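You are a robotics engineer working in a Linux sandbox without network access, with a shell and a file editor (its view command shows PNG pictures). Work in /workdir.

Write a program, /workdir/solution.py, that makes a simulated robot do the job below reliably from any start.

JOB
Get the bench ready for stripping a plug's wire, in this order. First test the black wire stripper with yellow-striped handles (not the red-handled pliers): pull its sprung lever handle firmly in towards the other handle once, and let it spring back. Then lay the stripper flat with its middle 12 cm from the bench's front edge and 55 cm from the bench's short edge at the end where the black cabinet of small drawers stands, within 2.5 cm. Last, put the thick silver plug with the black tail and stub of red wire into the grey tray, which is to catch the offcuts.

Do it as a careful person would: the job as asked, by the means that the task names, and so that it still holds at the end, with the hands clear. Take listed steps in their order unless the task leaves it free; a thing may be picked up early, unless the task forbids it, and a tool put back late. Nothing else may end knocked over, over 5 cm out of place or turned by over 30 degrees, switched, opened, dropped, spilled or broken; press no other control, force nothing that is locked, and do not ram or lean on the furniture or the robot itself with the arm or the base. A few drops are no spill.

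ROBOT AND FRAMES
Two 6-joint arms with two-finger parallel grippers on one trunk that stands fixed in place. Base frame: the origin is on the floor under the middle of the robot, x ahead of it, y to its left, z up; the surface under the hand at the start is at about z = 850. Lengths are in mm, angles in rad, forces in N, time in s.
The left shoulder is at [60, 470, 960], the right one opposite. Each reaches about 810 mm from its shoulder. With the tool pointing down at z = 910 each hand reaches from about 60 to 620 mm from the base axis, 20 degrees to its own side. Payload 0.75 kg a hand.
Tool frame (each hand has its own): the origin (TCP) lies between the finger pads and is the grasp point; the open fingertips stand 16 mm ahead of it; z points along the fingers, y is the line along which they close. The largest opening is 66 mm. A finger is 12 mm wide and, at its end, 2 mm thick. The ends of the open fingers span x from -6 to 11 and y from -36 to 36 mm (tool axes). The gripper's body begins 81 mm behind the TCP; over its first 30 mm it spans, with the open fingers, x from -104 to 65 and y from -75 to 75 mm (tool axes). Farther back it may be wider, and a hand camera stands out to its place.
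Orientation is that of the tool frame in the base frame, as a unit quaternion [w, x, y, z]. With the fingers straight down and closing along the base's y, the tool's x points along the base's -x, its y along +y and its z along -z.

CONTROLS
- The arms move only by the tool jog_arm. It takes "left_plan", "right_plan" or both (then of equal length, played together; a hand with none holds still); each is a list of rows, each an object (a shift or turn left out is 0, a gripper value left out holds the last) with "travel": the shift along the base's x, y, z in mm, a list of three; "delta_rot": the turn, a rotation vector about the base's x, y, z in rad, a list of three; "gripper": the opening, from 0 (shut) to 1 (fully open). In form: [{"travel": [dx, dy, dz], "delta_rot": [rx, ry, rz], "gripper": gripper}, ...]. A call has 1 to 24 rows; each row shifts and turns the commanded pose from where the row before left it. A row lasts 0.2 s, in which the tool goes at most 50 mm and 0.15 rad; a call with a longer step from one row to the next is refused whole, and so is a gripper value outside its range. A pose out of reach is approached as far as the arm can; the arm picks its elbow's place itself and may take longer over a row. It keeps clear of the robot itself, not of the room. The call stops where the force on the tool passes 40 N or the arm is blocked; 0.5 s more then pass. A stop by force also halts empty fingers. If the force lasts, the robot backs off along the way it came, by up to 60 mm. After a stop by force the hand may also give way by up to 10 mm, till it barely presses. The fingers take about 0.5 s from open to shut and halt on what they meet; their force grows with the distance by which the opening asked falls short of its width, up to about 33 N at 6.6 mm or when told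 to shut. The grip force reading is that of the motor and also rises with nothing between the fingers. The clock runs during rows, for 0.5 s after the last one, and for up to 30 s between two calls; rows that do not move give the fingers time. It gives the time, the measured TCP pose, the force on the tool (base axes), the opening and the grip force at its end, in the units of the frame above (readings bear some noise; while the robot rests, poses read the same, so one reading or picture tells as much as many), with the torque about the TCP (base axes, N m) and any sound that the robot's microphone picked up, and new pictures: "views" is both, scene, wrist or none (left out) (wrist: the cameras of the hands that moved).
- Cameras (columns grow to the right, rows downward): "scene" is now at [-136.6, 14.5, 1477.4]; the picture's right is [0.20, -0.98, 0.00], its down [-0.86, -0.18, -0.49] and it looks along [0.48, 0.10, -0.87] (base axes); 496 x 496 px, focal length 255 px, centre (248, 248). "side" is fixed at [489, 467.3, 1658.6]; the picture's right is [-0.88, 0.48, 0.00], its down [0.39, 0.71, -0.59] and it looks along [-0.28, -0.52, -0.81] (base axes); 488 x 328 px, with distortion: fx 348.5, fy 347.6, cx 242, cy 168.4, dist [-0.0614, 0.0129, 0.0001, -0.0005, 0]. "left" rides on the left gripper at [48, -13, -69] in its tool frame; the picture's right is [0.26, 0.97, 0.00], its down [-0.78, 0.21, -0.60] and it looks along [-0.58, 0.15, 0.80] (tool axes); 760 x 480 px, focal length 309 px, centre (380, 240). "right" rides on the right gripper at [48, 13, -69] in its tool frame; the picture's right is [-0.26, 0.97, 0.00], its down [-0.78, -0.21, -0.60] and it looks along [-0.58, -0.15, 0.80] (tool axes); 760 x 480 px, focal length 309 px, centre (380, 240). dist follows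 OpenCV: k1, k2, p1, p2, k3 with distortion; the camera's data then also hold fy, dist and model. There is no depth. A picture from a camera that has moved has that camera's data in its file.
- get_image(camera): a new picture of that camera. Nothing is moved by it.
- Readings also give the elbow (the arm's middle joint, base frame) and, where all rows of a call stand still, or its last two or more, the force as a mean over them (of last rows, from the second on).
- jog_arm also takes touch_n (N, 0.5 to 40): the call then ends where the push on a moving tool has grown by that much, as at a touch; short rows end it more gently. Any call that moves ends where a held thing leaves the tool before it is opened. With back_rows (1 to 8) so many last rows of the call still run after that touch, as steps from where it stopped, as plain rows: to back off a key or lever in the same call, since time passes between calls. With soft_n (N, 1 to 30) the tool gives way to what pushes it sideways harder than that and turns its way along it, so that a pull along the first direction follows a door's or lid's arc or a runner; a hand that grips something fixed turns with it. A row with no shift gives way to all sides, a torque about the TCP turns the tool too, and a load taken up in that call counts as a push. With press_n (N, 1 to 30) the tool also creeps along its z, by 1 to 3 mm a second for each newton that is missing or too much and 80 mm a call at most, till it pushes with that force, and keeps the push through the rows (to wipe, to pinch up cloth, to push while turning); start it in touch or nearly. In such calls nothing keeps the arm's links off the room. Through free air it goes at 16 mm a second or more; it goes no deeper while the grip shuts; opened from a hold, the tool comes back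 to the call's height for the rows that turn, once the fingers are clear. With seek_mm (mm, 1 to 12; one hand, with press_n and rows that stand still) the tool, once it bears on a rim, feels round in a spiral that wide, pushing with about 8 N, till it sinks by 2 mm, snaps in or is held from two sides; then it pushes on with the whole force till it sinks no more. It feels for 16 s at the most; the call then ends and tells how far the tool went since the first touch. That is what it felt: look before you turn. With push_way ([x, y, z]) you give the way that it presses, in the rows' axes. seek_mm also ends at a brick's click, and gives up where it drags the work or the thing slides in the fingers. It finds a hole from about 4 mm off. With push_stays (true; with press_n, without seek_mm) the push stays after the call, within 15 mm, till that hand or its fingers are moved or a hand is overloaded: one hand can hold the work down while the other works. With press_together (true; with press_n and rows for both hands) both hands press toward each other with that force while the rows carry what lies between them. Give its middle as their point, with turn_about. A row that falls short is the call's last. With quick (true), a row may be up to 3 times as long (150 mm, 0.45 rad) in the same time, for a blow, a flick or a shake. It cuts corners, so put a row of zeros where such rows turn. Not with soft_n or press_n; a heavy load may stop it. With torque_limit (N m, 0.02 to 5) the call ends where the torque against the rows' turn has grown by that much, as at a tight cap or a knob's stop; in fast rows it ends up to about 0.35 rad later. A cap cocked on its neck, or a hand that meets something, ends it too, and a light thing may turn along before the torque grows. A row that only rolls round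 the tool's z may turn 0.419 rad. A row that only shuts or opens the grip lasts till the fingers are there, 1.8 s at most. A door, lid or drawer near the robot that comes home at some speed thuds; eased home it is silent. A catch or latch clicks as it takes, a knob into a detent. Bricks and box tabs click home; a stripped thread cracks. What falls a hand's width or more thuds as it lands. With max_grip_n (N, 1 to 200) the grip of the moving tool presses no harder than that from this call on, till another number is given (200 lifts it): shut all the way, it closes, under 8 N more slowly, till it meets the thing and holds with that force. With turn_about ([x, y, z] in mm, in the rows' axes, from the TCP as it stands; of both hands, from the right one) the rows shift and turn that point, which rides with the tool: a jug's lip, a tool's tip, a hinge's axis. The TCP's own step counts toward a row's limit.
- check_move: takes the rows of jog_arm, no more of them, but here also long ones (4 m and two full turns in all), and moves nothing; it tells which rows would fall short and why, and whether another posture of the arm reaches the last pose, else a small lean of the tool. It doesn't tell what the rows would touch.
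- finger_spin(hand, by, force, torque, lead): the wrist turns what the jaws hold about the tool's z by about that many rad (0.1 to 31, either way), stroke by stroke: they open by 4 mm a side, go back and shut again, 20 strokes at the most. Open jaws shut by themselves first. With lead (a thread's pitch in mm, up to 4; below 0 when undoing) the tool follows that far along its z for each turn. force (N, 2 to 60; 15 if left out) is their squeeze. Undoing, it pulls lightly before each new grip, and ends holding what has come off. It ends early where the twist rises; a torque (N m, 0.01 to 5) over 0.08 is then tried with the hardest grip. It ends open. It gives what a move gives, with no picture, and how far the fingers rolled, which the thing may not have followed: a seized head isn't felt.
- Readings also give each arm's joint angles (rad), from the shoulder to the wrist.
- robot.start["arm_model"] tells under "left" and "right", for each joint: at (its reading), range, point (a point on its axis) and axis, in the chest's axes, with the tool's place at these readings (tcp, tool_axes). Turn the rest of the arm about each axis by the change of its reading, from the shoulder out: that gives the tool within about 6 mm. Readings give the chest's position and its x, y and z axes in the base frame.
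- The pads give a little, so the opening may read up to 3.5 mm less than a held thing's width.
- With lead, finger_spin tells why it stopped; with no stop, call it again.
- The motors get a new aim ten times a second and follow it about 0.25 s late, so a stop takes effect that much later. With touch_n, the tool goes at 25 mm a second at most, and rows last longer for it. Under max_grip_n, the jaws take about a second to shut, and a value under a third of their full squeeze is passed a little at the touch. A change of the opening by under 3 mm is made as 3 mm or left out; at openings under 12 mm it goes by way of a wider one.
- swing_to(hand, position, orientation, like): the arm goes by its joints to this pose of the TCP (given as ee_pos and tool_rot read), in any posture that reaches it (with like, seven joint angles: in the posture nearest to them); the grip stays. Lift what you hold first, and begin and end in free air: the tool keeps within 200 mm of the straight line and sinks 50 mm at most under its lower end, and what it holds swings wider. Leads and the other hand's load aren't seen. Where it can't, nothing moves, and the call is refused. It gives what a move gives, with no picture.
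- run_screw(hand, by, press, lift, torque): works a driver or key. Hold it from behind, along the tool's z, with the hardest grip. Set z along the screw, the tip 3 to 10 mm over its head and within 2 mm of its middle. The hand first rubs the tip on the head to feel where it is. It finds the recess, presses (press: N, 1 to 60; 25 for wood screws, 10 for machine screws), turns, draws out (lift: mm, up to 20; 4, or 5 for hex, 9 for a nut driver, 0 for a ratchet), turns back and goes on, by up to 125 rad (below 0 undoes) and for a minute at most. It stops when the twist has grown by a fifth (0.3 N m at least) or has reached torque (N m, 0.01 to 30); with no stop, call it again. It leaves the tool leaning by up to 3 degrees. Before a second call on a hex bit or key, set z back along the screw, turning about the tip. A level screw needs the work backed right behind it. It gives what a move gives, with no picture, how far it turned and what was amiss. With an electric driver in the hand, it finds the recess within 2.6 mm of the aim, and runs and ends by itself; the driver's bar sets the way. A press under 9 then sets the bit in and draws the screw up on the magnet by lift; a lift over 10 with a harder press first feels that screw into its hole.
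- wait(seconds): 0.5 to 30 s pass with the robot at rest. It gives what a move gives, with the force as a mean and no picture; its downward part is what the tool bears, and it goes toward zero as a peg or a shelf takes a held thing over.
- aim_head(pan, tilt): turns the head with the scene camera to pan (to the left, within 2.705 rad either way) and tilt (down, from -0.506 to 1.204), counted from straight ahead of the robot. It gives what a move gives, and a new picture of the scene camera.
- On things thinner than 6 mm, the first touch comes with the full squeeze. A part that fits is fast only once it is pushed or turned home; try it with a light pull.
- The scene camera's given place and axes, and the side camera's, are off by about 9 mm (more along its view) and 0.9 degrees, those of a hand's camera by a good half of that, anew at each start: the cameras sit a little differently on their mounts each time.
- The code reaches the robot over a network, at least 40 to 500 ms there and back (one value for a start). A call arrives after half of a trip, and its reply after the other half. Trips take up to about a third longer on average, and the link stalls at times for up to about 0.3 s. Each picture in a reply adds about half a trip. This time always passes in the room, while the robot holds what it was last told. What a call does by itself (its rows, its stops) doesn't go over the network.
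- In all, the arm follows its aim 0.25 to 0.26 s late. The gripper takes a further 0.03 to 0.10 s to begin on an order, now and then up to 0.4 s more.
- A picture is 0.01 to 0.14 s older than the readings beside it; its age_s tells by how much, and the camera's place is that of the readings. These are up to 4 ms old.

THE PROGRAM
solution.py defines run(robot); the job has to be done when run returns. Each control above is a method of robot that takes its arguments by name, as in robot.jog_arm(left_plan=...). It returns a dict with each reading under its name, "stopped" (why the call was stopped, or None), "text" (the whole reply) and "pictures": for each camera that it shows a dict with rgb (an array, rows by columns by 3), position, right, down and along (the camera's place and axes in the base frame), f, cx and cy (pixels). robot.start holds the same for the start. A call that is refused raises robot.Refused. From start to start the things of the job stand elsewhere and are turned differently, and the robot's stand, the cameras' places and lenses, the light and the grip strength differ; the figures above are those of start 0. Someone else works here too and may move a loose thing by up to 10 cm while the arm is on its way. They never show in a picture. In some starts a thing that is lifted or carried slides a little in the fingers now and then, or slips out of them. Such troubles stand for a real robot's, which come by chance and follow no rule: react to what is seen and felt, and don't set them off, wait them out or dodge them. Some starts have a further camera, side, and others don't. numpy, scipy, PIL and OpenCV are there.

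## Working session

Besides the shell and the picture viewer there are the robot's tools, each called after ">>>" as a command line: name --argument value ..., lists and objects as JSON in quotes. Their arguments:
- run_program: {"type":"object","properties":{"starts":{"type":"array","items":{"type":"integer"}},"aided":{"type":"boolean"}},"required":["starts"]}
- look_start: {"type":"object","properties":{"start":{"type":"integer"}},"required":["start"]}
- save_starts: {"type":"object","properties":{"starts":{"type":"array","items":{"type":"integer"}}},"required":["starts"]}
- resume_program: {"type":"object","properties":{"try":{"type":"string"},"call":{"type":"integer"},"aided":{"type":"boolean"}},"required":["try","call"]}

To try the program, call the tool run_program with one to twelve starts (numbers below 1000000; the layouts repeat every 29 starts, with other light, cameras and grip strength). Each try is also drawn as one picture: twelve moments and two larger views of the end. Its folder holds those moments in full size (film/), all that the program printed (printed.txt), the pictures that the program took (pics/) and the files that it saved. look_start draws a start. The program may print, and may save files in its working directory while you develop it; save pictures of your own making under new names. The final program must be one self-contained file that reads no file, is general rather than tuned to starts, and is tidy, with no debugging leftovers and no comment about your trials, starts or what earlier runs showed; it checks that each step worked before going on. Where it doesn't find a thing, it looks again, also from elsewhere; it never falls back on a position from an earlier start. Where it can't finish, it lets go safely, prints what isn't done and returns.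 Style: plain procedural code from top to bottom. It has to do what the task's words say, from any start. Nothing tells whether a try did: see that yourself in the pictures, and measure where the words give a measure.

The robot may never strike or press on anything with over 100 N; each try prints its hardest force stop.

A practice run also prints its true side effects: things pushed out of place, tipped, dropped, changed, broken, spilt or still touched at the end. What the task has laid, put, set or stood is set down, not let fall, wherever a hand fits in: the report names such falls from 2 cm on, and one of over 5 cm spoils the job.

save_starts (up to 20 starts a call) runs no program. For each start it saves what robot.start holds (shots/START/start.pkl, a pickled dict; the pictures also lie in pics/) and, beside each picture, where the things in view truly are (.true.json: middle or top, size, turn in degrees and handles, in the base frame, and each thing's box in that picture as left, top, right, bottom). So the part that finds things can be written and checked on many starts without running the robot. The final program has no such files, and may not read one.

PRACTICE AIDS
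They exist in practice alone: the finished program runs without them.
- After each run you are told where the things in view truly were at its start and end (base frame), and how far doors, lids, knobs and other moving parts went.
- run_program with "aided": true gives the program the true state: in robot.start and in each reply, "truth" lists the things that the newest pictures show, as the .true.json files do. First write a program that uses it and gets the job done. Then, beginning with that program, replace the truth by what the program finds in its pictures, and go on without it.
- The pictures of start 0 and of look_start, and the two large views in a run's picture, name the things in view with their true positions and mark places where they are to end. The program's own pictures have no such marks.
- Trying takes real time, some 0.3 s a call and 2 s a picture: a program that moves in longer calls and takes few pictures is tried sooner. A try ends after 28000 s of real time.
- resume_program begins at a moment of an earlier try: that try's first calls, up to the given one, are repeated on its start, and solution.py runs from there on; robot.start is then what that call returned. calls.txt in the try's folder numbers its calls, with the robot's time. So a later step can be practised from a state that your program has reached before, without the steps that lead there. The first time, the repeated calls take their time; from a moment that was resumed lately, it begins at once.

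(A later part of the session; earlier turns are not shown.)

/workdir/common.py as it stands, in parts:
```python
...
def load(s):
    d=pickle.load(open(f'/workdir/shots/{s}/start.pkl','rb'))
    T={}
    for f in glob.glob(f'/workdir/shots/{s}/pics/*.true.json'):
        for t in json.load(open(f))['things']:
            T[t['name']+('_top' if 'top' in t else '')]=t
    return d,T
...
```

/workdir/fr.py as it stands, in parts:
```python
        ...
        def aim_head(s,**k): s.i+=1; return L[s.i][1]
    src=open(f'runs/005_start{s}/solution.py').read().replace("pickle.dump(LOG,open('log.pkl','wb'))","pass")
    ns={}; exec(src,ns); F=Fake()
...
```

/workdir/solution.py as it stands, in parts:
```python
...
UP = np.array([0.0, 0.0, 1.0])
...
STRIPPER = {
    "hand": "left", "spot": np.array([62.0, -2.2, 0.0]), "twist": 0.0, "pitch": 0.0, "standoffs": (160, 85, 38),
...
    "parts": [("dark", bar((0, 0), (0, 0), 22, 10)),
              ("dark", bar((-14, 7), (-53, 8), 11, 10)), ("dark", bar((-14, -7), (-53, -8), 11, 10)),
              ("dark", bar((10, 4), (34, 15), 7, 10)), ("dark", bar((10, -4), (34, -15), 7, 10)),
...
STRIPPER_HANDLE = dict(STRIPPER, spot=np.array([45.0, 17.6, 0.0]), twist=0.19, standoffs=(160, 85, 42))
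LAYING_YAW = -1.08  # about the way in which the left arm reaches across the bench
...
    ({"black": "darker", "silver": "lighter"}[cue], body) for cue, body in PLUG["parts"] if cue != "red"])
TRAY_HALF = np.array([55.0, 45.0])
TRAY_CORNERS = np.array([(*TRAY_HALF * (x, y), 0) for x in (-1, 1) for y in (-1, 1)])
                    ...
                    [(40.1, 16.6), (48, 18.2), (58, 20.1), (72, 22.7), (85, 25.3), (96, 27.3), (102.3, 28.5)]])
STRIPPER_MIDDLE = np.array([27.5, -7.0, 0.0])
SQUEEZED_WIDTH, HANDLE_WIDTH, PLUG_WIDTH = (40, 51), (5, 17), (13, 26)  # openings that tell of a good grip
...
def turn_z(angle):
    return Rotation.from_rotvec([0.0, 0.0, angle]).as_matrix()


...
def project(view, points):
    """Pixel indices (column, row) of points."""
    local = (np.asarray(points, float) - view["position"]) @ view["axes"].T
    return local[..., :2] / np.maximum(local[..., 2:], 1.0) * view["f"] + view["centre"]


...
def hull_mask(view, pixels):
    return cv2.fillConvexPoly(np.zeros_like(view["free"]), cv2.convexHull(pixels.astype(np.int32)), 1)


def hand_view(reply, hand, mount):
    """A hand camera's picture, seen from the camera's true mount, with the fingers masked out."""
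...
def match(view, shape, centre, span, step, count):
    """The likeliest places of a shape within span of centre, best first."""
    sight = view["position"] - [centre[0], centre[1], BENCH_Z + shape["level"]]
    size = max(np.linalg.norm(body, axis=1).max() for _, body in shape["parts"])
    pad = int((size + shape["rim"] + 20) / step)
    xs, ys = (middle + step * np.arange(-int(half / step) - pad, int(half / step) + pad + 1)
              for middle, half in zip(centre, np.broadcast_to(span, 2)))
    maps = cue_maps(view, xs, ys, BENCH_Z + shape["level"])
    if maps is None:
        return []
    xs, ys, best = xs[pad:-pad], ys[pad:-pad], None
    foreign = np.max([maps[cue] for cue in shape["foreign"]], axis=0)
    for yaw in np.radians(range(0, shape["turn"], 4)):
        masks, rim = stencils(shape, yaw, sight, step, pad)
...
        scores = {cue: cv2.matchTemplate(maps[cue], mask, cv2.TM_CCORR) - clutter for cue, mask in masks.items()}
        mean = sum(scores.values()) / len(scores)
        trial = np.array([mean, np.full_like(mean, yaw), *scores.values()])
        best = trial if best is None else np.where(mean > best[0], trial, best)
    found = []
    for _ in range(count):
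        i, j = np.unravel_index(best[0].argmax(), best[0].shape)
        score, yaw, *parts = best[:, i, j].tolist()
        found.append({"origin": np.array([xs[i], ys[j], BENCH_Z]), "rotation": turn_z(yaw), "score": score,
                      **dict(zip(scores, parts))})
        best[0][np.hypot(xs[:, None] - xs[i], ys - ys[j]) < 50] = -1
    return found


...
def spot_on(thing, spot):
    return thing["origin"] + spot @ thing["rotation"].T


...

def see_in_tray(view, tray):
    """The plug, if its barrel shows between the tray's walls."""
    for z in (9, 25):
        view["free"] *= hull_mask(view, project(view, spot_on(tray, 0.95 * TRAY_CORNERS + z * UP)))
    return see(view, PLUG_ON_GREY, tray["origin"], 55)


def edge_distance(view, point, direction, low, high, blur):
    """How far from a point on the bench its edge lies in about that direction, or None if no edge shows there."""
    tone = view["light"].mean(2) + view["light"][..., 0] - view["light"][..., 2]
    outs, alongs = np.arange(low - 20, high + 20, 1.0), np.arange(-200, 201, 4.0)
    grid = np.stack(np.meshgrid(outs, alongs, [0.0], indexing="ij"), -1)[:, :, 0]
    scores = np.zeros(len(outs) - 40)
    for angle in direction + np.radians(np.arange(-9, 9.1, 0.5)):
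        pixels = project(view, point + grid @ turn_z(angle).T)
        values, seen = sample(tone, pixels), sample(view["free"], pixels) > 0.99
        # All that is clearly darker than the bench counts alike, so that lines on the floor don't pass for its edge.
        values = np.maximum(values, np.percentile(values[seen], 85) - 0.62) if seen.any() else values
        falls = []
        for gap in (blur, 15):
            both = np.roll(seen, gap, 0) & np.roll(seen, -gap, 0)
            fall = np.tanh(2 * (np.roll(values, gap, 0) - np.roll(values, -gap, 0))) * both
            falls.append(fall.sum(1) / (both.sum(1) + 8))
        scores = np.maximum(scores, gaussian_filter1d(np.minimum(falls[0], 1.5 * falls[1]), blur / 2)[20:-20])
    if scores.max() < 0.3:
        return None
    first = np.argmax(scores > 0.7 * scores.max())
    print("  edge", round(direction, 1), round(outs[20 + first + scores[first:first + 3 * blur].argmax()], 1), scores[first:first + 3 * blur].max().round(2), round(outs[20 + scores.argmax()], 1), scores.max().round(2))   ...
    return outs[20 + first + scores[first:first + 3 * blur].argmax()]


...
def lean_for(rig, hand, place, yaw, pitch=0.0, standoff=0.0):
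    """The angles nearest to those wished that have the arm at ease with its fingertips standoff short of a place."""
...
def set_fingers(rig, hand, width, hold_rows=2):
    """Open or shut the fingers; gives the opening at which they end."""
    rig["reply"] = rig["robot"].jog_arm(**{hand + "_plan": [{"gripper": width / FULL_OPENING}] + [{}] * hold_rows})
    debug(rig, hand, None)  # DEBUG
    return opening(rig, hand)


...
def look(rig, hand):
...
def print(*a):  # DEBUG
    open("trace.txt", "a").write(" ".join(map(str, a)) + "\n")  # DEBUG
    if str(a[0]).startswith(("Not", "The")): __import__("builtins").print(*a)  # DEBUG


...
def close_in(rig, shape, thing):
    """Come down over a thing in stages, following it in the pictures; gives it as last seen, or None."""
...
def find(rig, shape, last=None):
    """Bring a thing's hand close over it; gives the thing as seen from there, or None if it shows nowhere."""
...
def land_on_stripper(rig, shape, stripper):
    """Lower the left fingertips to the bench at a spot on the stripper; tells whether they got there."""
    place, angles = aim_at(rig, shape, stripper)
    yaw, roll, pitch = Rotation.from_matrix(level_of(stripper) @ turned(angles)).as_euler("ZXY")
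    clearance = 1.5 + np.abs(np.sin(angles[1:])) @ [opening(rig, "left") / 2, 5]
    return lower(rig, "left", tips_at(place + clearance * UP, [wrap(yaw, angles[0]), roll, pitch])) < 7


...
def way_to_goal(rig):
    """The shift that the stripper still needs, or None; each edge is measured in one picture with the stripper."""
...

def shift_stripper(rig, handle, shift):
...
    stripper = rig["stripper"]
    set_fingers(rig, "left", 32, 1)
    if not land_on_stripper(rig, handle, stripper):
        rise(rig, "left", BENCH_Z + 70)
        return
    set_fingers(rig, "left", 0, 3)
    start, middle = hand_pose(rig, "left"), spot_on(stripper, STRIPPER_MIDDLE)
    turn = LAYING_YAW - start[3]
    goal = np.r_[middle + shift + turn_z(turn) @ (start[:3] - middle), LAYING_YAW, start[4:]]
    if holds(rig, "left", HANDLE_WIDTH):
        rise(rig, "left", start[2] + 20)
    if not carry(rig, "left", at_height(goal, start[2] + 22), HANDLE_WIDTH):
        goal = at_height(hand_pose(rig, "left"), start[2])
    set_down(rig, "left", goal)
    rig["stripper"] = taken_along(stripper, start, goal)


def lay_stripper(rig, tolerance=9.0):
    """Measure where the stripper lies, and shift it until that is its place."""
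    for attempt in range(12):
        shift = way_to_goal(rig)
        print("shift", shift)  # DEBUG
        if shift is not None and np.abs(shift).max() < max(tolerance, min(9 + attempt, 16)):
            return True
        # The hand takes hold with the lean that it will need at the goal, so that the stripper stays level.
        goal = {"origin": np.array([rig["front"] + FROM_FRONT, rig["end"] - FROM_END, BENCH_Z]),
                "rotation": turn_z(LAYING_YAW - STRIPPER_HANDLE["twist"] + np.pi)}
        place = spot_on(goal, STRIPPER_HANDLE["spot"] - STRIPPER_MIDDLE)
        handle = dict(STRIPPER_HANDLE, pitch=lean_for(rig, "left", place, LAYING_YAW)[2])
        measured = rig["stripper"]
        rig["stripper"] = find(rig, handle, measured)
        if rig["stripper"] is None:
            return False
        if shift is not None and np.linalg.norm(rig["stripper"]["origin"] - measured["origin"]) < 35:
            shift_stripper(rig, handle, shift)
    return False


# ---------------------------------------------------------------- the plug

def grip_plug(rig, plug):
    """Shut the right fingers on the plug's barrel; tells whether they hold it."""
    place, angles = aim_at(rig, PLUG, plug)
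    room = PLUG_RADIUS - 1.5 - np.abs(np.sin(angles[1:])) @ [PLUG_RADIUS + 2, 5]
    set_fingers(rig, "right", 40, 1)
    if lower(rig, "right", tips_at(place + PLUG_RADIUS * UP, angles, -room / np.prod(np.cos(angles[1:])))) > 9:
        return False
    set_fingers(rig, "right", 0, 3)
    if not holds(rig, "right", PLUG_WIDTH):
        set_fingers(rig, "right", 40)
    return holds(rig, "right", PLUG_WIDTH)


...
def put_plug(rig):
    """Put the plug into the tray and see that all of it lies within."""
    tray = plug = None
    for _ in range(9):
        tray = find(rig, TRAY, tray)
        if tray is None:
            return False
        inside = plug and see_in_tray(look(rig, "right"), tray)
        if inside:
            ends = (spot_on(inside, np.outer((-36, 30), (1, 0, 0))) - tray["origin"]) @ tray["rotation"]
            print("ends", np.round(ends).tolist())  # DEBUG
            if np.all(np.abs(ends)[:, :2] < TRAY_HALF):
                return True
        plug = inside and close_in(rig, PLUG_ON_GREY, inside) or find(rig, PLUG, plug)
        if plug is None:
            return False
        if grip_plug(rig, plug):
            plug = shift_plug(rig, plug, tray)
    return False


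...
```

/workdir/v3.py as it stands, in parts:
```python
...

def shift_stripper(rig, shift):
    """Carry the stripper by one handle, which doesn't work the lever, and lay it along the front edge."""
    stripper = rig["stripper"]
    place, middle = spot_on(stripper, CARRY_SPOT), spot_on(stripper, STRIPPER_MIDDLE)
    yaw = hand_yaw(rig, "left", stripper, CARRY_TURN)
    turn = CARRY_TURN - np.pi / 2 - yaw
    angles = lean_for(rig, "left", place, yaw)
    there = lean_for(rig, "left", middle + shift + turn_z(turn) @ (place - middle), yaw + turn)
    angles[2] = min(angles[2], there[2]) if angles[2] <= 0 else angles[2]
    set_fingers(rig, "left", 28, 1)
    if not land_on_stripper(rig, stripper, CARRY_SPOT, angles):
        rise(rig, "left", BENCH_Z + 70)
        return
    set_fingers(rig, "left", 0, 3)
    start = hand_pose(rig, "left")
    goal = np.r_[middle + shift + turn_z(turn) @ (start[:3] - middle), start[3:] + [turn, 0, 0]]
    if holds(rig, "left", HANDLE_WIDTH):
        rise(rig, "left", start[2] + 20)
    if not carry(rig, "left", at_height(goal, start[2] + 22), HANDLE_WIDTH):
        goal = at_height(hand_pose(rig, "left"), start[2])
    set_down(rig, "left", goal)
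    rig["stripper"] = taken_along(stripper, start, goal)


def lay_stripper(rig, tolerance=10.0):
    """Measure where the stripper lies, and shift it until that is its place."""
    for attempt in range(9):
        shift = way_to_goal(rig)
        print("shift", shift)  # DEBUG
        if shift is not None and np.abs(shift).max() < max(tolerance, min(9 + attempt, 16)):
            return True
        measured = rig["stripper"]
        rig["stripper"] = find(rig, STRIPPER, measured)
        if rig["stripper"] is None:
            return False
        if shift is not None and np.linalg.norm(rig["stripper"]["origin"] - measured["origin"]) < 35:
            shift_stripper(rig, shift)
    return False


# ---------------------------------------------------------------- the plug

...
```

```bash
cd /workdir && python - <<'E'
s=open('solution.py').read()
def rep(a,b,n=1):
    global s
    assert s.count(a)==n,(s.count(a),a)
    s=s.replace(a,b)
def between(a,b,new):
    global s
    i=s.index(a); j=s.index(b,i); s=s[:i]+new+s[j:]
rep("np.array([27.5, -7.0, 0.0])","np.array([27.0, -11.0, 0.0])")
rep("ys - ys[j]) < 50] = -1","ys - ys[j]) < 20 * step] = -1")
between('def see_in_tray(','def edge_distance(','''def see_in_tray(view, tray):
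    """The plug, if its barrel shows between the tray's walls, and whether its tail lies on the tray's floor too."""
    for z in (9, 25):
        view["free"] *= hull_mask(view, project(view, spot_on(tray, 0.95 * TRAY_CORNERS + z * UP)))
    plugs = match(view, PLUG_ON_GREY, tray["origin"], 55, PLUG_ON_GREY["step"], 12)
    plugs = [plug for plug in plugs if plug["lighter"] > PLUG_ON_GREY["least"]["lighter"]]
    for plug in plugs:
        ends = (spot_on(plug, np.outer((-36, 28), (1, 0, 0))) - tray["origin"]) @ tray["rotation"]
        print("ends", np.round(ends)[:, :2].tolist(), round(plug["lighter"], 2), round(plug["darker"], 2))  # DEBUG
        if plug["darker"] > 0.25 and np.all(np.abs(ends)[:, :2] < TRAY_HALF):
            return plug, True
    return plugs[0] if plugs else None, False


''')
between('''        inside = plug and see_in_tray(''','''        plug = inside and close_in(''','''        inside, wholly = see_in_tray(look(rig, "right"), tray) if plug else (None, False)
        if wholly:
            return True
''')
rep('''set_fingers(rig, "right", 40, 1)''','''set_fingers(rig, "right", 37, 1)''')
between('def shift_stripper(','    if not land_on_stripper(rig, handle','''def shift_stripper(rig, shift):
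    """Carry the stripper by one handle, which doesn't work the lever, and lay it down shifted so far."""
    # The hand takes hold with the lean that it will need at the goal, so that the stripper stays level.
    measured = rig["stripper"]
    laid = {"origin": spot_on(measured, STRIPPER_MIDDLE) + shift,
            "rotation": turn_z(LAYING_YAW - STRIPPER_HANDLE["twist"] + np.pi)}
    place = spot_on(laid, STRIPPER_HANDLE["spot"] - STRIPPER_MIDDLE)
    handle = dict(STRIPPER_HANDLE, pitch=lean_for(rig, "left", place, LAYING_YAW, standoff=30)[2])
    stripper = rig["stripper"] = find(rig, handle, measured)
    if stripper is None or np.linalg.norm(stripper["origin"] - measured["origin"]) > 35:
        return
    set_fingers(rig, "left", 32, 1)
''')
between('def lay_stripper(','# ---------------------------------------------------------------- the plug','''def lay_stripper(rig, tolerance=10.0):
    """Measure where the stripper lies, and shift it until that is its place."""
    for attempt in range(12):
        shift = way_to_goal(rig)
        print("shift", shift)  # DEBUG
        if shift is None:
            rig["stripper"] = find(rig, STRIPPER, rig["stripper"])
        elif np.linalg.norm(shift) < max(tolerance, min(10 + attempt, 16)):
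            return True
        else:
            shift_stripper(rig, shift)
        if rig["stripper"] is None:
            return False
    return False


''')
open('solution.py','w').write(s)
E
cat > t21.py <<'E'
import pickle,sys,glob,re
import solution as S
from solution import *
from builtins import print
S.print=print
for d in sorted(glob.glob('runs/00[89]*')):
    t=open(d+'/trace.txt').read().splitlines(); L=pickle.load(open(d+'/log.pkl','rb')); n=0
    for k,l in enumerate(t):
        if l.startswith('  look'): idx=int(l.split()[1])
        if "'grey'" in l: nums=[float(x) for x in re.findall(r'-?\d+\.?\d*',l)]
        if "'lighter'" in l and t[k-1].startswith('  look') and "'grey'" in t[k-2]:
            h,m,r=L[idx]; print(d,idx); print('   ',see_in_tray(hand_view(r,h,m),{'origin':np.r_[nums[:2],850],'rotation':turn_z(np.radians(nums[2]))})[1])
E
python t21.py
```

```text
runs/008_start21 24
ends [[23.0, -6.0], [-41.0, -6.0]] 0.66 0.66
    True
runs/008_start24 25
ends [[-39.0, 20.0], [24.0, 6.0]] 0.74 0.84
    True
runs/008_start33 24
ends [[30.0, 14.0], [-31.0, -4.0]] 0.73 0.8
    True
runs/008_start6 29
    False
runs/008_start6 36
    False
runs/008_start6 43
    False
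runs/008_start6 50
    False
runs/008_start6 57
    False
runs/008_start6 63
ends [[32.0, 31.0], [-31.0, 22.0]] 0.63 0.89
    True
runs/009_start11 24
ends [[32.0, 4.0], [-32.0, -5.0]] 0.83 0.76
    True
runs/009_start15 25
ends [[-32.0, 9.0], [32.0, 4.0]] 0.84 0.72
    True
runs/009_start21 33
ends [[-6.0, 16.0], [54.0, 38.0]] 0.81 0.73
    True
runs/009_start21 40
ends [[34.0, 2.0], [-30.0, -7.0]] 0.79 0.81
    True
runs/009_start24 23
    False
runs/009_start24 31
ends [[-24.0, 2.0], [40.0, 2.0]] 0.64 0.81
    True
runs/009_start6 24
ends [[34.0, -8.0], [-29.0, -3.0]] 0.75 0.89
    True
runs/009_start9 35
ends [[-34.0, 27.0], [29.0, 13.0]] 0.64 0.81
    True
```

```bash
cd /workdir && wc -l solution.py && sed -n 1,400p solution.py
```

```text
796 solution.py
"""Test the wire stripper, lay it at its place on the bench, and put the silver plug into the grey tray.

Lengths are in mm and angles in rad. A hand's pose is [x, y, z, yaw, roll, pitch]: with all angles zero the
fingers point down and the camera looks ahead; pitch leans the hand about the line along which the fingers close.
"""
import cv2
import numpy as np
from scipy.ndimage import gaussian_filter1d
from scipy.optimize import least_squares
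from scipy.spatial.transform import Rotation

BENCH_Z = 850.0
FROM_FRONT, FROM_END = 120.0, 550.0
FRONT, END = np.pi, np.pi / 2  # the directions in which these two edges lie
FULL_OPENING = 66.0
FINGERTIP = np.array([3.0, 0.0, 16.0])  # the middle between the fingertips, in the tool frame
WRIST_BEHIND_TIPS = 216.0
EASY_REACH = 535.0  # shoulder to wrist; a straighter arm mistakes its own friction for a collision
TOUCH_FORCE = 10.5  # upward, in N; the joints' friction reads as less than this on the way down
ROLL_COST = {"left": 25.0, "right": 2.0}  # the flat stripper needs level fingertips, the round plug doesn't
UP = np.array([0.0, 0.0, 1.0])
DOWNWARD = np.diag([-1.0, 1.0, -1.0])
FINGER_EDGES = np.array([[(8, 34.7, 16), (14.2, 47.3, -14)], [(8, 33, 16), (-2, 33, 16)],
                         [(-2, 33, 16), (-12.2, 35.7, -14)]])
CIRCLE = np.c_[np.cos(np.arange(16) * np.pi / 8), np.sin(np.arange(16) * np.pi / 8)]


def bar(start, end, width, z):
    return np.array([(*(point + width / 2 * way), z) for point in (start, end) for way in CIRCLE])


def tube(start, end, first_radius, last_radius):
    return np.array([(x, radius * a, 8 - 0.1 * x + radius * b)
                     for x, radius in ((start, first_radius), (end, last_radius)) for a, b in CIRCLE])


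# Each thing has its parts as convex bodies, each with the look (cue) that it has, and
#   hand, spot, twist, pitch, standoffs: which hand comes down over which spot of it, how turned, and in what stages;
#   level, step, turn: the height, the grain and the range of degrees in which it is looked for;
#   rim, foreign, least: a margin that has to be free of these cues, and the least scores at which it counts as seen.
# The stripper's origin is its rivet, with x toward the handles and y toward the lever; the plug's x points to its tail.
STRIPPER = {
    "hand": "left", "spot": np.array([62.0, -2.2, 0.0]), "twist": 0.0, "pitch": 0.0, "standoffs": (160, 85, 38),
    "level": 10.0, "step": 2.0, "turn": 360, "rim": 8, "foreign": ("dark", "yellow"), "least": {"score": 0.22},
    "parts": [("dark", bar((0, 0), (0, 0), 22, 10)),
              ("dark", bar((-14, 7), (-53, 8), 11, 10)), ("dark", bar((-14, -7), (-53, -8), 11, 10)),
              ("dark", bar((10, 4), (34, 15), 7, 10)), ("dark", bar((10, -4), (34, -15), 7, 10)),
              ("shaded", bar((38, 16.2), (106, 29), 12, 7)), ("yellow", bar((43, 17.3), (100, 28), 7, 13)),
              ("shaded", bar((38, -17.6), (66, -26.4), 12, 7)), ("yellow", bar((44, -20), (66, -26.4), 7, 13)),
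              ("shaded", bar((66, -26.4), (106, -31), 12, 7)), ("yellow", bar((62, -25.6), (100, -30.5), 7, 13))]}
STRIPPER_HANDLE = dict(STRIPPER, spot=np.array([45.0, 17.6, 0.0]), twist=0.19, standoffs=(160, 85, 42))
LAYING_YAW = -1.08  # about the way in which the left arm reaches across the bench
PLUG = {
    "hand": "right", "spot": np.array([-16.0, 0.0, 0.0]), "twist": 0.0, "pitch": 0.0, "standoffs": (160, 85, 40),
    "level": 9.0, "step": 1.0, "turn": 360, "rim": 7, "foreign": ("black", "silver", "red"),
    "least": {"score": 0.37, "black": 0.3, "silver": 0.35},
    "parts": [("black", tube(-38, -38, 7.5, 7.5)), ("silver", tube(-38, -14, 9, 9)), ("silver", tube(-14, 2, 9, 7)),
              ("black", tube(3, 26, 5.5, 4.5)), ("red", tube(27, 37, 2, 2))]}
PLUG_ON_GREY = dict(PLUG, foreign=("lighter",), least={"score": 0.3, "lighter": 0.45}, parts=[
    ({"black": "darker", "silver": "lighter"}[cue], body) for cue, body in PLUG["parts"] if cue != "red"])
TRAY_HALF = np.array([55.0, 45.0])
TRAY_CORNERS = np.array([(*TRAY_HALF * (x, y), 0) for x in (-1, 1) for y in (-1, 1)])
TRAY = {
    "hand": "right", "spot": np.zeros(3), "twist": 0.0, "pitch": 0.0, "standoffs": (160, 100),
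    "level": 25.0, "step": 1.5, "turn": 180, "rim": 12, "foreign": ("grey",), "least": {"score": 0.6},
    "parts": [("grey", np.vstack([TRAY_CORNERS + 4 * UP, TRAY_CORNERS + 25 * UP]))]}
STRIPES = np.array([[(41.4, -18.9), (48, -21.2), (58, -24.4), (72, -27.4), (85, -29), (96, -30.1), (103.7, -30.9)],
                    [(40.1, 16.6), (48, 18.2), (58, 20.1), (72, 22.7), (85, 25.3), (96, 27.3), (102.3, 28.5)]])
STRIPPER_MIDDLE = np.array([27.0, -11.0, 0.0])
SQUEEZED_WIDTH, HANDLE_WIDTH, PLUG_WIDTH = (40, 51), (5, 17), (13, 26)  # openings that tell of a good grip
PLUG_RADIUS = 9.5


# ---------------------------------------------------------------- geometry

def turn_z(angle):
    return Rotation.from_rotvec([0.0, 0.0, angle]).as_matrix()


def turned(angles):
    return Rotation.from_euler("ZXY", angles).as_matrix()


def wrap(angle, about=0.0, period=2 * np.pi):
    return about + (angle - about + period / 2) % period - period / 2


def heading(rotation):
    return np.arctan2(rotation[1, 0], rotation[0, 0])


def tool_frame(reply, hand):
    w, x, y, z = reply[hand + "_tool_rot"]
    return np.array(reply[hand + "_ee_pos"], float), Rotation.from_quat([x, y, z, w]).as_matrix()


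# ---------------------------------------------------------------- pictures

def project(view, points):
    """Pixel indices (column, row) of points."""
    local = (np.asarray(points, float) - view["position"]) @ view["axes"].T
    return local[..., :2] / np.maximum(local[..., 2:], 1.0) * view["f"] + view["centre"]


def sample(image, pixels):
    return cv2.remap(image, pixels.astype(np.float32), None, cv2.INTER_LINEAR)


def plain_view(picture):
    """A picture's camera, its colours as logarithms, and the mask of the pixels that are free to use."""
    return {"light": np.log(picture["rgb"].astype(np.float32) + 12), "f": picture["f"],
            "position": np.array(picture["position"], float),
            "axes": np.array([picture["right"], picture["down"], picture["along"]], float),
            "centre": np.array([picture["cx"], picture["cy"]]) - 0.5,
            "free": np.ones(picture["rgb"].shape[:2], np.float32)}


def view_in_frame(view, origin, rotation):
    return dict(view, position=(view["position"] - origin) @ rotation, axes=view["axes"] @ rotation)


def find_mount(reply, hand):
    """How clearly the outline of the open fingers shows, and where it puts the hand's camera in the tool frame."""
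    view = view_in_frame(plain_view(reply["pictures"][hand]), *tool_frame(reply, hand))
    points, normals = [], []
    for side in (-1, 1):
        inside = project(view, [3, 33 * side, 8])
        for edge in FINGER_EDGES * [1, side, 1]:
            a, b = project(view, edge)
            normal = np.array([b[1] - a[1], a[0] - b[0]]) / np.linalg.norm(b - a)
            points += list(np.linspace(edge[0], edge[1], 12)[1:-1])
            normals += [normal * np.sign(normal @ (a - inside))] * 10
    points, normals = np.array(points), np.array(normals)
    grey = cv2.GaussianBlur(view["light"].mean(2), (0, 0), 0.8)
    shift = np.zeros(3)
    for span, step, gap in ((19.5, 1.5, 4), (3, 0.5, 2), (0.75, 0.15, 1)):
        steps = np.arange(-span, span + step / 2, step)
        shifts = shift + np.stack(np.meshgrid(steps, steps, steps), -1).reshape(-1, 3)
        pixels = project(view, points - shifts[:, None])
        contrast = np.tanh(sample(grey, pixels + gap * normals) - sample(grey, pixels - gap * normals)).mean(1)
        shift = shifts[contrast.argmax()]
    return contrast.max(), tuple(view["position"] + shift)


def hull_mask(view, pixels):
    return cv2.fillConvexPoly(np.zeros_like(view["free"]), cv2.convexHull(pixels.astype(np.int32)), 1)


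def hand_view(reply, hand, mount):
    """A hand camera's picture, seen from the camera's true mount, with the fingers masked out."""
    position, rotation = tool_frame(reply, hand)
    view = dict(plain_view(reply["pictures"][hand]), position=position + rotation @ mount)
    inner = reply[hand + "_opening"] / 2
    for side in (-1, 1):
        tip = [(x, side * (inner + y), 17) for x in (-3, 9) for y in (-1, 3)]
        root = [(x, side * (inner + y), -14) for x in (-12, 17) for y in (-1, 16)]
        tip, root = (project(view, position + np.array(part) @ rotation.T) for part in (tip, root))
        view["free"] *= 1 - hull_mask(view, np.vstack([tip, tip + 8 * (root - tip)]))
    return view


def ramp(value, low, high):
    return np.clip((value - low) / (high - low), 0, 1)


def local_mean(image, mask, size):
    """The mean of the masked pixels round each pixel."""
    total, weight = (cv2.blur(cv2.blur(part.astype(np.float32), (size, size)), (size, size))
                     for part in (image * mask, mask))
    return (total + 1e-3 * image[mask].mean()) / (weight + 1e-3)


def cue_maps(view, xs, ys, z):
    """The picture laid on a level plane, rows along x: how much each place looks like each kind of part.

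    The maps run from 0 to 1. Light and tint count relative to the surface round about.
    """
    pixels = project(view, np.stack(np.meshgrid(xs, ys, [z], indexing="ij"), -1)[:, :, 0])
    light, seen = sample(view["light"], pixels), sample(view["free"], pixels) > 0.99
    if seen.sum() < 100:
        return None
    size = int(120 / (xs[1] - xs[0])) | 1
    grey, redness, yellowness = light.mean(2), light[..., 0] - light[..., 1], light[..., 1] - light[..., 2]
    bright = seen & (grey >= np.percentile(grey[seen], 80) - 0.4)
    exposed = light.max(2) < np.log(255)
    warmth = redness + yellowness
    bare = bright & exposed & (warmth < 0.55)
    bare = bare & (warmth > np.percentile(warmth[bare], 90) - 0.14) if bare.sum() > 100 else bright
    shade = local_mean(grey, bright, size) - grey
    redness, yellowness = (tint - local_mean(tint, bare, size) for tint in (redness, yellowness))
    coolness = -(redness + yellowness) * exposed
    dark, yellow = ramp(shade, 0.3, 0.9), ramp(yellowness, 0.1, 0.35)
    silver = np.float32(ramp(coolness, 0.02, 0.12) * ramp(shade, 1.2, 0.7))
    glints = cv2.morphologyEx(silver, cv2.MORPH_CLOSE, np.ones((size // 10 | 1,) * 2, np.uint8))
    relief = grey - cv2.medianBlur(np.uint8(40 * np.where(seen, grey, grey + shade)), size // 3 | 1) / 40
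    cues = {"lighter": ramp(relief, 0.08, 0.3), "darker": ramp(-relief, 0.1, 0.4),
            "dark": dark, "yellow": yellow, "shaded": np.maximum(ramp(shade, 0.15, 0.5), yellow),
            "black": dark * ramp(coolness, -0.04, 0.06), "red": ramp(redness, 0.1, 0.35),
            "silver": np.where(exposed, silver, glints),
            "grey": ramp(coolness + 0.1 * np.minimum(shade, 0.8), 0.07, 0.2) * ramp(shade, 0.0, 0.2)}
    return {cue: np.where(seen, value, 0.5 * (cue == "grey")).astype(np.float32) for cue, value in cues.items()}


def stencils(shape, yaw, sight, step, half):
    """A shape as the camera at sight sees it: weights for the parts of each look, and for a rim round the whole."""
    cues = sorted({cue for cue, _ in shape["parts"]})
    canvas = np.zeros((3 * (2 * half + 1),) * 2, np.uint8)
    parts = [(cue, body @ turn_z(yaw).T - shape["level"] * UP) for cue, body in shape["parts"]]
    for cue, body in sorted(parts, key=lambda part: part[1].mean(0) @ sight):
        flat = (body - body[:, 2:] * (sight - body) / (sight[2] - body[:, 2:]))[:, 1::-1]
        outline = cv2.convexHull(np.round((flat / step + half) * 3 + 1).astype(np.int32))
        cv2.fillConvexPoly(canvas, outline, cues.index(cue) + 1)
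    masks = [cv2.resize(np.float32(canvas == index + 1), None, fx=1 / 3, fy=1 / 3, interpolation=cv2.INTER_AREA)
             for index in range(len(cues))]
    away = cv2.distanceTransform(np.uint8(sum(masks) < 0.25), cv2.DIST_L2, 3) * step
    rim = np.float32((away > 2) & (away <= 2 + shape["rim"]))
    return {cue: mask / (mask.sum() + 1) for cue, mask in zip(cues, masks)}, rim / rim.sum()


def match(view, shape, centre, span, step, count):
    """The likeliest places of a shape within span of centre, best first."""
    sight = view["position"] - [centre[0], centre[1], BENCH_Z + shape["level"]]
    size = max(np.linalg.norm(body, axis=1).max() for _, body in shape["parts"])
    pad = int((size + shape["rim"] + 20) / step)
    xs, ys = (middle + step * np.arange(-int(half / step) - pad, int(half / step) + pad + 1)
              for middle, half in zip(centre, np.broadcast_to(span, 2)))
    maps = cue_maps(view, xs, ys, BENCH_Z + shape["level"])
    if maps is None:
        return []
    xs, ys, best = xs[pad:-pad], ys[pad:-pad], None
    foreign = np.max([maps[cue] for cue in shape["foreign"]], axis=0)
    for yaw in np.radians(range(0, shape["turn"], 4)):
        masks, rim = stencils(shape, yaw, sight, step, pad)
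        clutter = cv2.matchTemplate(foreign, rim, cv2.TM_CCORR)
        scores = {cue: cv2.matchTemplate(maps[cue], mask, cv2.TM_CCORR) - clutter for cue, mask in masks.items()}
        mean = sum(scores.values()) / len(scores)
        trial = np.array([mean, np.full_like(mean, yaw), *scores.values()])
        best = trial if best is None else np.where(mean > best[0], trial, best)
    found = []
    for _ in range(count):
        i, j = np.unravel_index(best[0].argmax(), best[0].shape)
        score, yaw, *parts = best[:, i, j].tolist()
        found.append({"origin": np.array([xs[i], ys[j], BENCH_Z]), "rotation": turn_z(yaw), "score": score,
                      **dict(zip(scores, parts))})
        best[0][np.hypot(xs[:, None] - xs[i], ys - ys[j]) < 20 * step] = -1
    return found


def stripper_outline():
    """Points round the yellow stripes and the rivet: place, outward direction, and the colour that marks them."""
    outline = []
    yellow, white = (0.5, 0.5, -1.0), (0.3, 0.3, 0.3)
    for stripe in STRIPES:
        line = np.c_[stripe, np.full(len(stripe), 13.5)]
        along = np.gradient(line, axis=0)
        along /= np.linalg.norm(along, axis=1)[:, None]
        outline += [(line[0], -along[0], yellow), (line[-1], along[-1], yellow)] * 2
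        for point, across, width in zip(line[1:-1], np.cross(along, UP)[1:-1], (2.5, 3, 3, 3.2, 3)):
            outline += [(point + width * way, way, yellow) for way in (across, -across)]
    for angle in np.arange(8) * np.pi / 4:
        way = turn_z(angle)[:, 0]
        outline.append((3.85 * way + 13.8 * UP, way, white))
    return [np.array(column) for column in zip(*outline)]


def fit_stripper(view, guess):
    """The stripper's pose in all six freedoms; its score is the share of the outline that fits."""
    points, outward, colours = stripper_outline()
    image = cv2.GaussianBlur(np.exp(view["light"]), (0, 0), 0.7)
    pose = first = np.r_[guess["origin"], heading(guess["rotation"]), 0, 0]

    def pixels(pose, local):
        return project(view, pose[:3] + local @ turned(pose[3:]).T)

    def misses(pose):
        return np.sum((pixels(pose, points) - edges) * normals, 1)

    def cost(pose):
        sag = (view["position"] - pose[:3]) @ turned(pose[3:])[:, 2] - (view["position"][2] - BENCH_Z)
        return np.r_[np.arcsinh(misses(pose)[clear] / (0.3 * reach)), sag / 4,
                     (pose - first) / [30, 30, 30, 1, 0.04, 0.04]]

    for reach in (6.0, 4.0, 2.5, 2.0):
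        offsets = np.linspace(-reach, reach, 25)
        lines = pixels(pose, points[:, None] + offsets[:, None] * outward[:, None])
        fall = -np.gradient(np.einsum("nsc,nc->ns", sample(image, lines), colours), offsets, axis=1)
        clear = (fall.max(1) > 8) & (sample(view["free"], lines).min(1) > 0.99)
        weight = np.maximum(fall - 0.6 * fall.max(1, keepdims=True), 1e-9)
        edges = np.einsum("ns,nsc->nc", weight / weight.sum(1, keepdims=True), lines)
        tangents = pixels(pose, points + np.cross(outward, UP)) - pixels(pose, points)
        normals = tangents[:, ::-1] * [1, -1] / np.linalg.norm(tangents, axis=1)[:, None]
        pose = least_squares(cost, pose, x_scale=[1, 1, 1, 0.01, 0.01, 0.01]).x
    return {"origin": pose[:3], "rotation": turned(pose[3:]), "score": np.mean(clear & (np.abs(misses(pose)) < 1.5))}


def spot_on(thing, spot):
    return thing["origin"] + spot @ thing["rotation"].T


def taken_along(thing, start, end):
    """A thing as it lies after the hand has carried it from one pose to another."""
    turn = turn_z(end[3] - start[3])
    return {"origin": np.r_[end[:2], start[2]] + turn @ (thing["origin"] - start[:3]), "rotation": turn @ thing["rotation"]}


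def see(view, shape, near, span):
    """The thing of that shape within span of a place, or None."""
    for thing in match(view, shape, near, span, shape["step"], 3):
        print("  see", thing["origin"][:2].round(), round(np.degrees(heading(thing["rotation"]))), {k: round(thing[k], 2) for k in list(thing)[2:]})  # DEBUG
        if all(thing[key] > least for key, least in shape["least"].items()):
            if shape["parts"] is not STRIPPER["parts"]:
                return thing
            thing = fit_stripper(view, thing)
            print("  fit", round(thing["score"], 2), thing["origin"].round(1), Rotation.from_matrix(thing["rotation"]).as_euler("ZXY", degrees=True).round(1))  # DEBUG
            if thing["score"] > 0.55:
                return thing
    return None


def see_in_tray(view, tray):
    """The plug, if its barrel shows between the tray's walls, and whether its tail lies on the tray's floor too."""
    for z in (9, 25):
        view["free"] *= hull_mask(view, project(view, spot_on(tray, 0.95 * TRAY_CORNERS + z * UP)))
    plugs = match(view, PLUG_ON_GREY, tray["origin"], 55, PLUG_ON_GREY["step"], 12)
    plugs = [plug for plug in plugs if plug["lighter"] > PLUG_ON_GREY["least"]["lighter"]]
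    for plug in plugs:
        ends = (spot_on(plug, np.outer((-36, 28), (1, 0, 0))) - tray["origin"]) @ tray["rotation"]
        print("ends", np.round(ends)[:, :2].tolist(), round(plug["lighter"], 2), round(plug["darker"], 2))  # DEBUG
        if plug["darker"] > 0.25 and np.all(np.abs(ends)[:, :2] < TRAY_HALF):
            return plug, True
    return plugs[0] if plugs else None, False


def edge_distance(view, point, direction, low, high, blur):
    """How far from a point on the bench its edge lies in about that direction, or None if no edge shows there."""
    tone = view["light"].mean(2) + view["light"][..., 0] - view["light"][..., 2]
    outs, alongs = np.arange(low - 20, high + 20, 1.0), np.arange(-200, 201, 4.0)
    grid = np.stack(np.meshgrid(outs, alongs, [0.0], indexing="ij"), -1)[:, :, 0]
    scores = np.zeros(len(outs) - 40)
    for angle in direction + np.radians(np.arange(-9, 9.1, 0.5)):
        pixels = project(view, point + grid @ turn_z(angle).T)
        values, seen = sample(tone, pixels), sample(view["free"], pixels) > 0.99
        # All that is clearly darker than the bench counts alike, so that lines on the floor don't pass for its edge.
        values = np.maximum(values, np.percentile(values[seen], 85) - 0.62) if seen.any() else values
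        falls = []
        for gap in (blur, 15):
            both = np.roll(seen, gap, 0) & np.roll(seen, -gap, 0)
            fall = np.tanh(2 * (np.roll(values, gap, 0) - np.roll(values, -gap, 0))) * both
            falls.append(fall.sum(1) / (both.sum(1) + 8))
        scores = np.maximum(scores, gaussian_filter1d(np.minimum(falls[0], 1.5 * falls[1]), blur / 2)[20:-20])
    if scores.max() < 0.3:
        return None
    first = np.argmax(scores > 0.7 * scores.max())
    print("  edge", round(direction, 1), round(outs[20 + first + scores[first:first + 3 * blur].argmax()], 1), scores[first:first + 3 * blur].max().round(2), round(outs[20 + scores.argmax()], 1), scores.max().round(2))  # DEBUG
    return outs[20 + first + scores[first:first + 3 * blur].argmax()]


# ---------------------------------------------------------------- moving

def bearing(rig, hand, place):
    """The direction from a hand's shoulder to a place; the wrist rolls almost half a turn either way from it."""
    away = place[:2] - rig["shoulder"][hand][:2]
    return np.arctan2(away[1], away[0])


def hand_pose(rig, hand):
    position, rotation = tool_frame(rig["reply"], hand)
    yaw, roll, pitch = Rotation.from_matrix(rotation @ DOWNWARD).as_euler("ZXY")
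    return np.r_[position, wrap(yaw, bearing(rig, hand, position)), roll, pitch]


def opening(rig, hand):
    return rig["reply"][hand + "_opening"]


def lean_for(rig, hand, place, yaw, pitch=0.0, standoff=0.0):
    """The angles nearest to those wished that have the arm at ease with its fingertips standoff short of a place."""
    rolls, pitches = (np.radians(grid.ravel()) for grid in np.meshgrid(np.arange(-38, 39), np.arange(-36, 27)))
    angles = np.c_[np.full_like(rolls, yaw), rolls, pitches]
    wrists = place + (WRIST_BEHIND_TIPS + standoff) * turned(angles)[:, :, 2]
    strain = np.maximum(np.linalg.norm(wrists - rig["shoulder"][hand], axis=1) - EASY_REACH, 0)
    return angles[np.argmin((pitches - pitch) ** 2 + ROLL_COST[hand] * rolls ** 2 + (strain / 44) ** 2)]


def aim_at(rig, shape, thing, standoff=0.0):
    """A thing's spot, and the angles that set the fingers across it; the left camera goes to its +x side if it can."""
    hand, place = shape["hand"], spot_on(thing, shape["spot"])
    ahead = bearing(rig, hand, thing["origin"])
    yaw = wrap(heading(thing["rotation"]) + shape["twist"] + np.pi, ahead)
    if hand == "right" or abs(yaw - ahead) > 2.4:
        yaw = wrap(yaw, ahead, np.pi)
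    return place, lean_for(rig, hand, place, yaw, shape["pitch"], standoff)


def tips_at(place, angles, standoff=0.0):
    """The pose that has the fingertips standoff short of a place."""
    return np.r_[place - turned(angles) @ DOWNWARD @ (FINGERTIP + standoff * UP), angles]


def at_height(pose, z):
```

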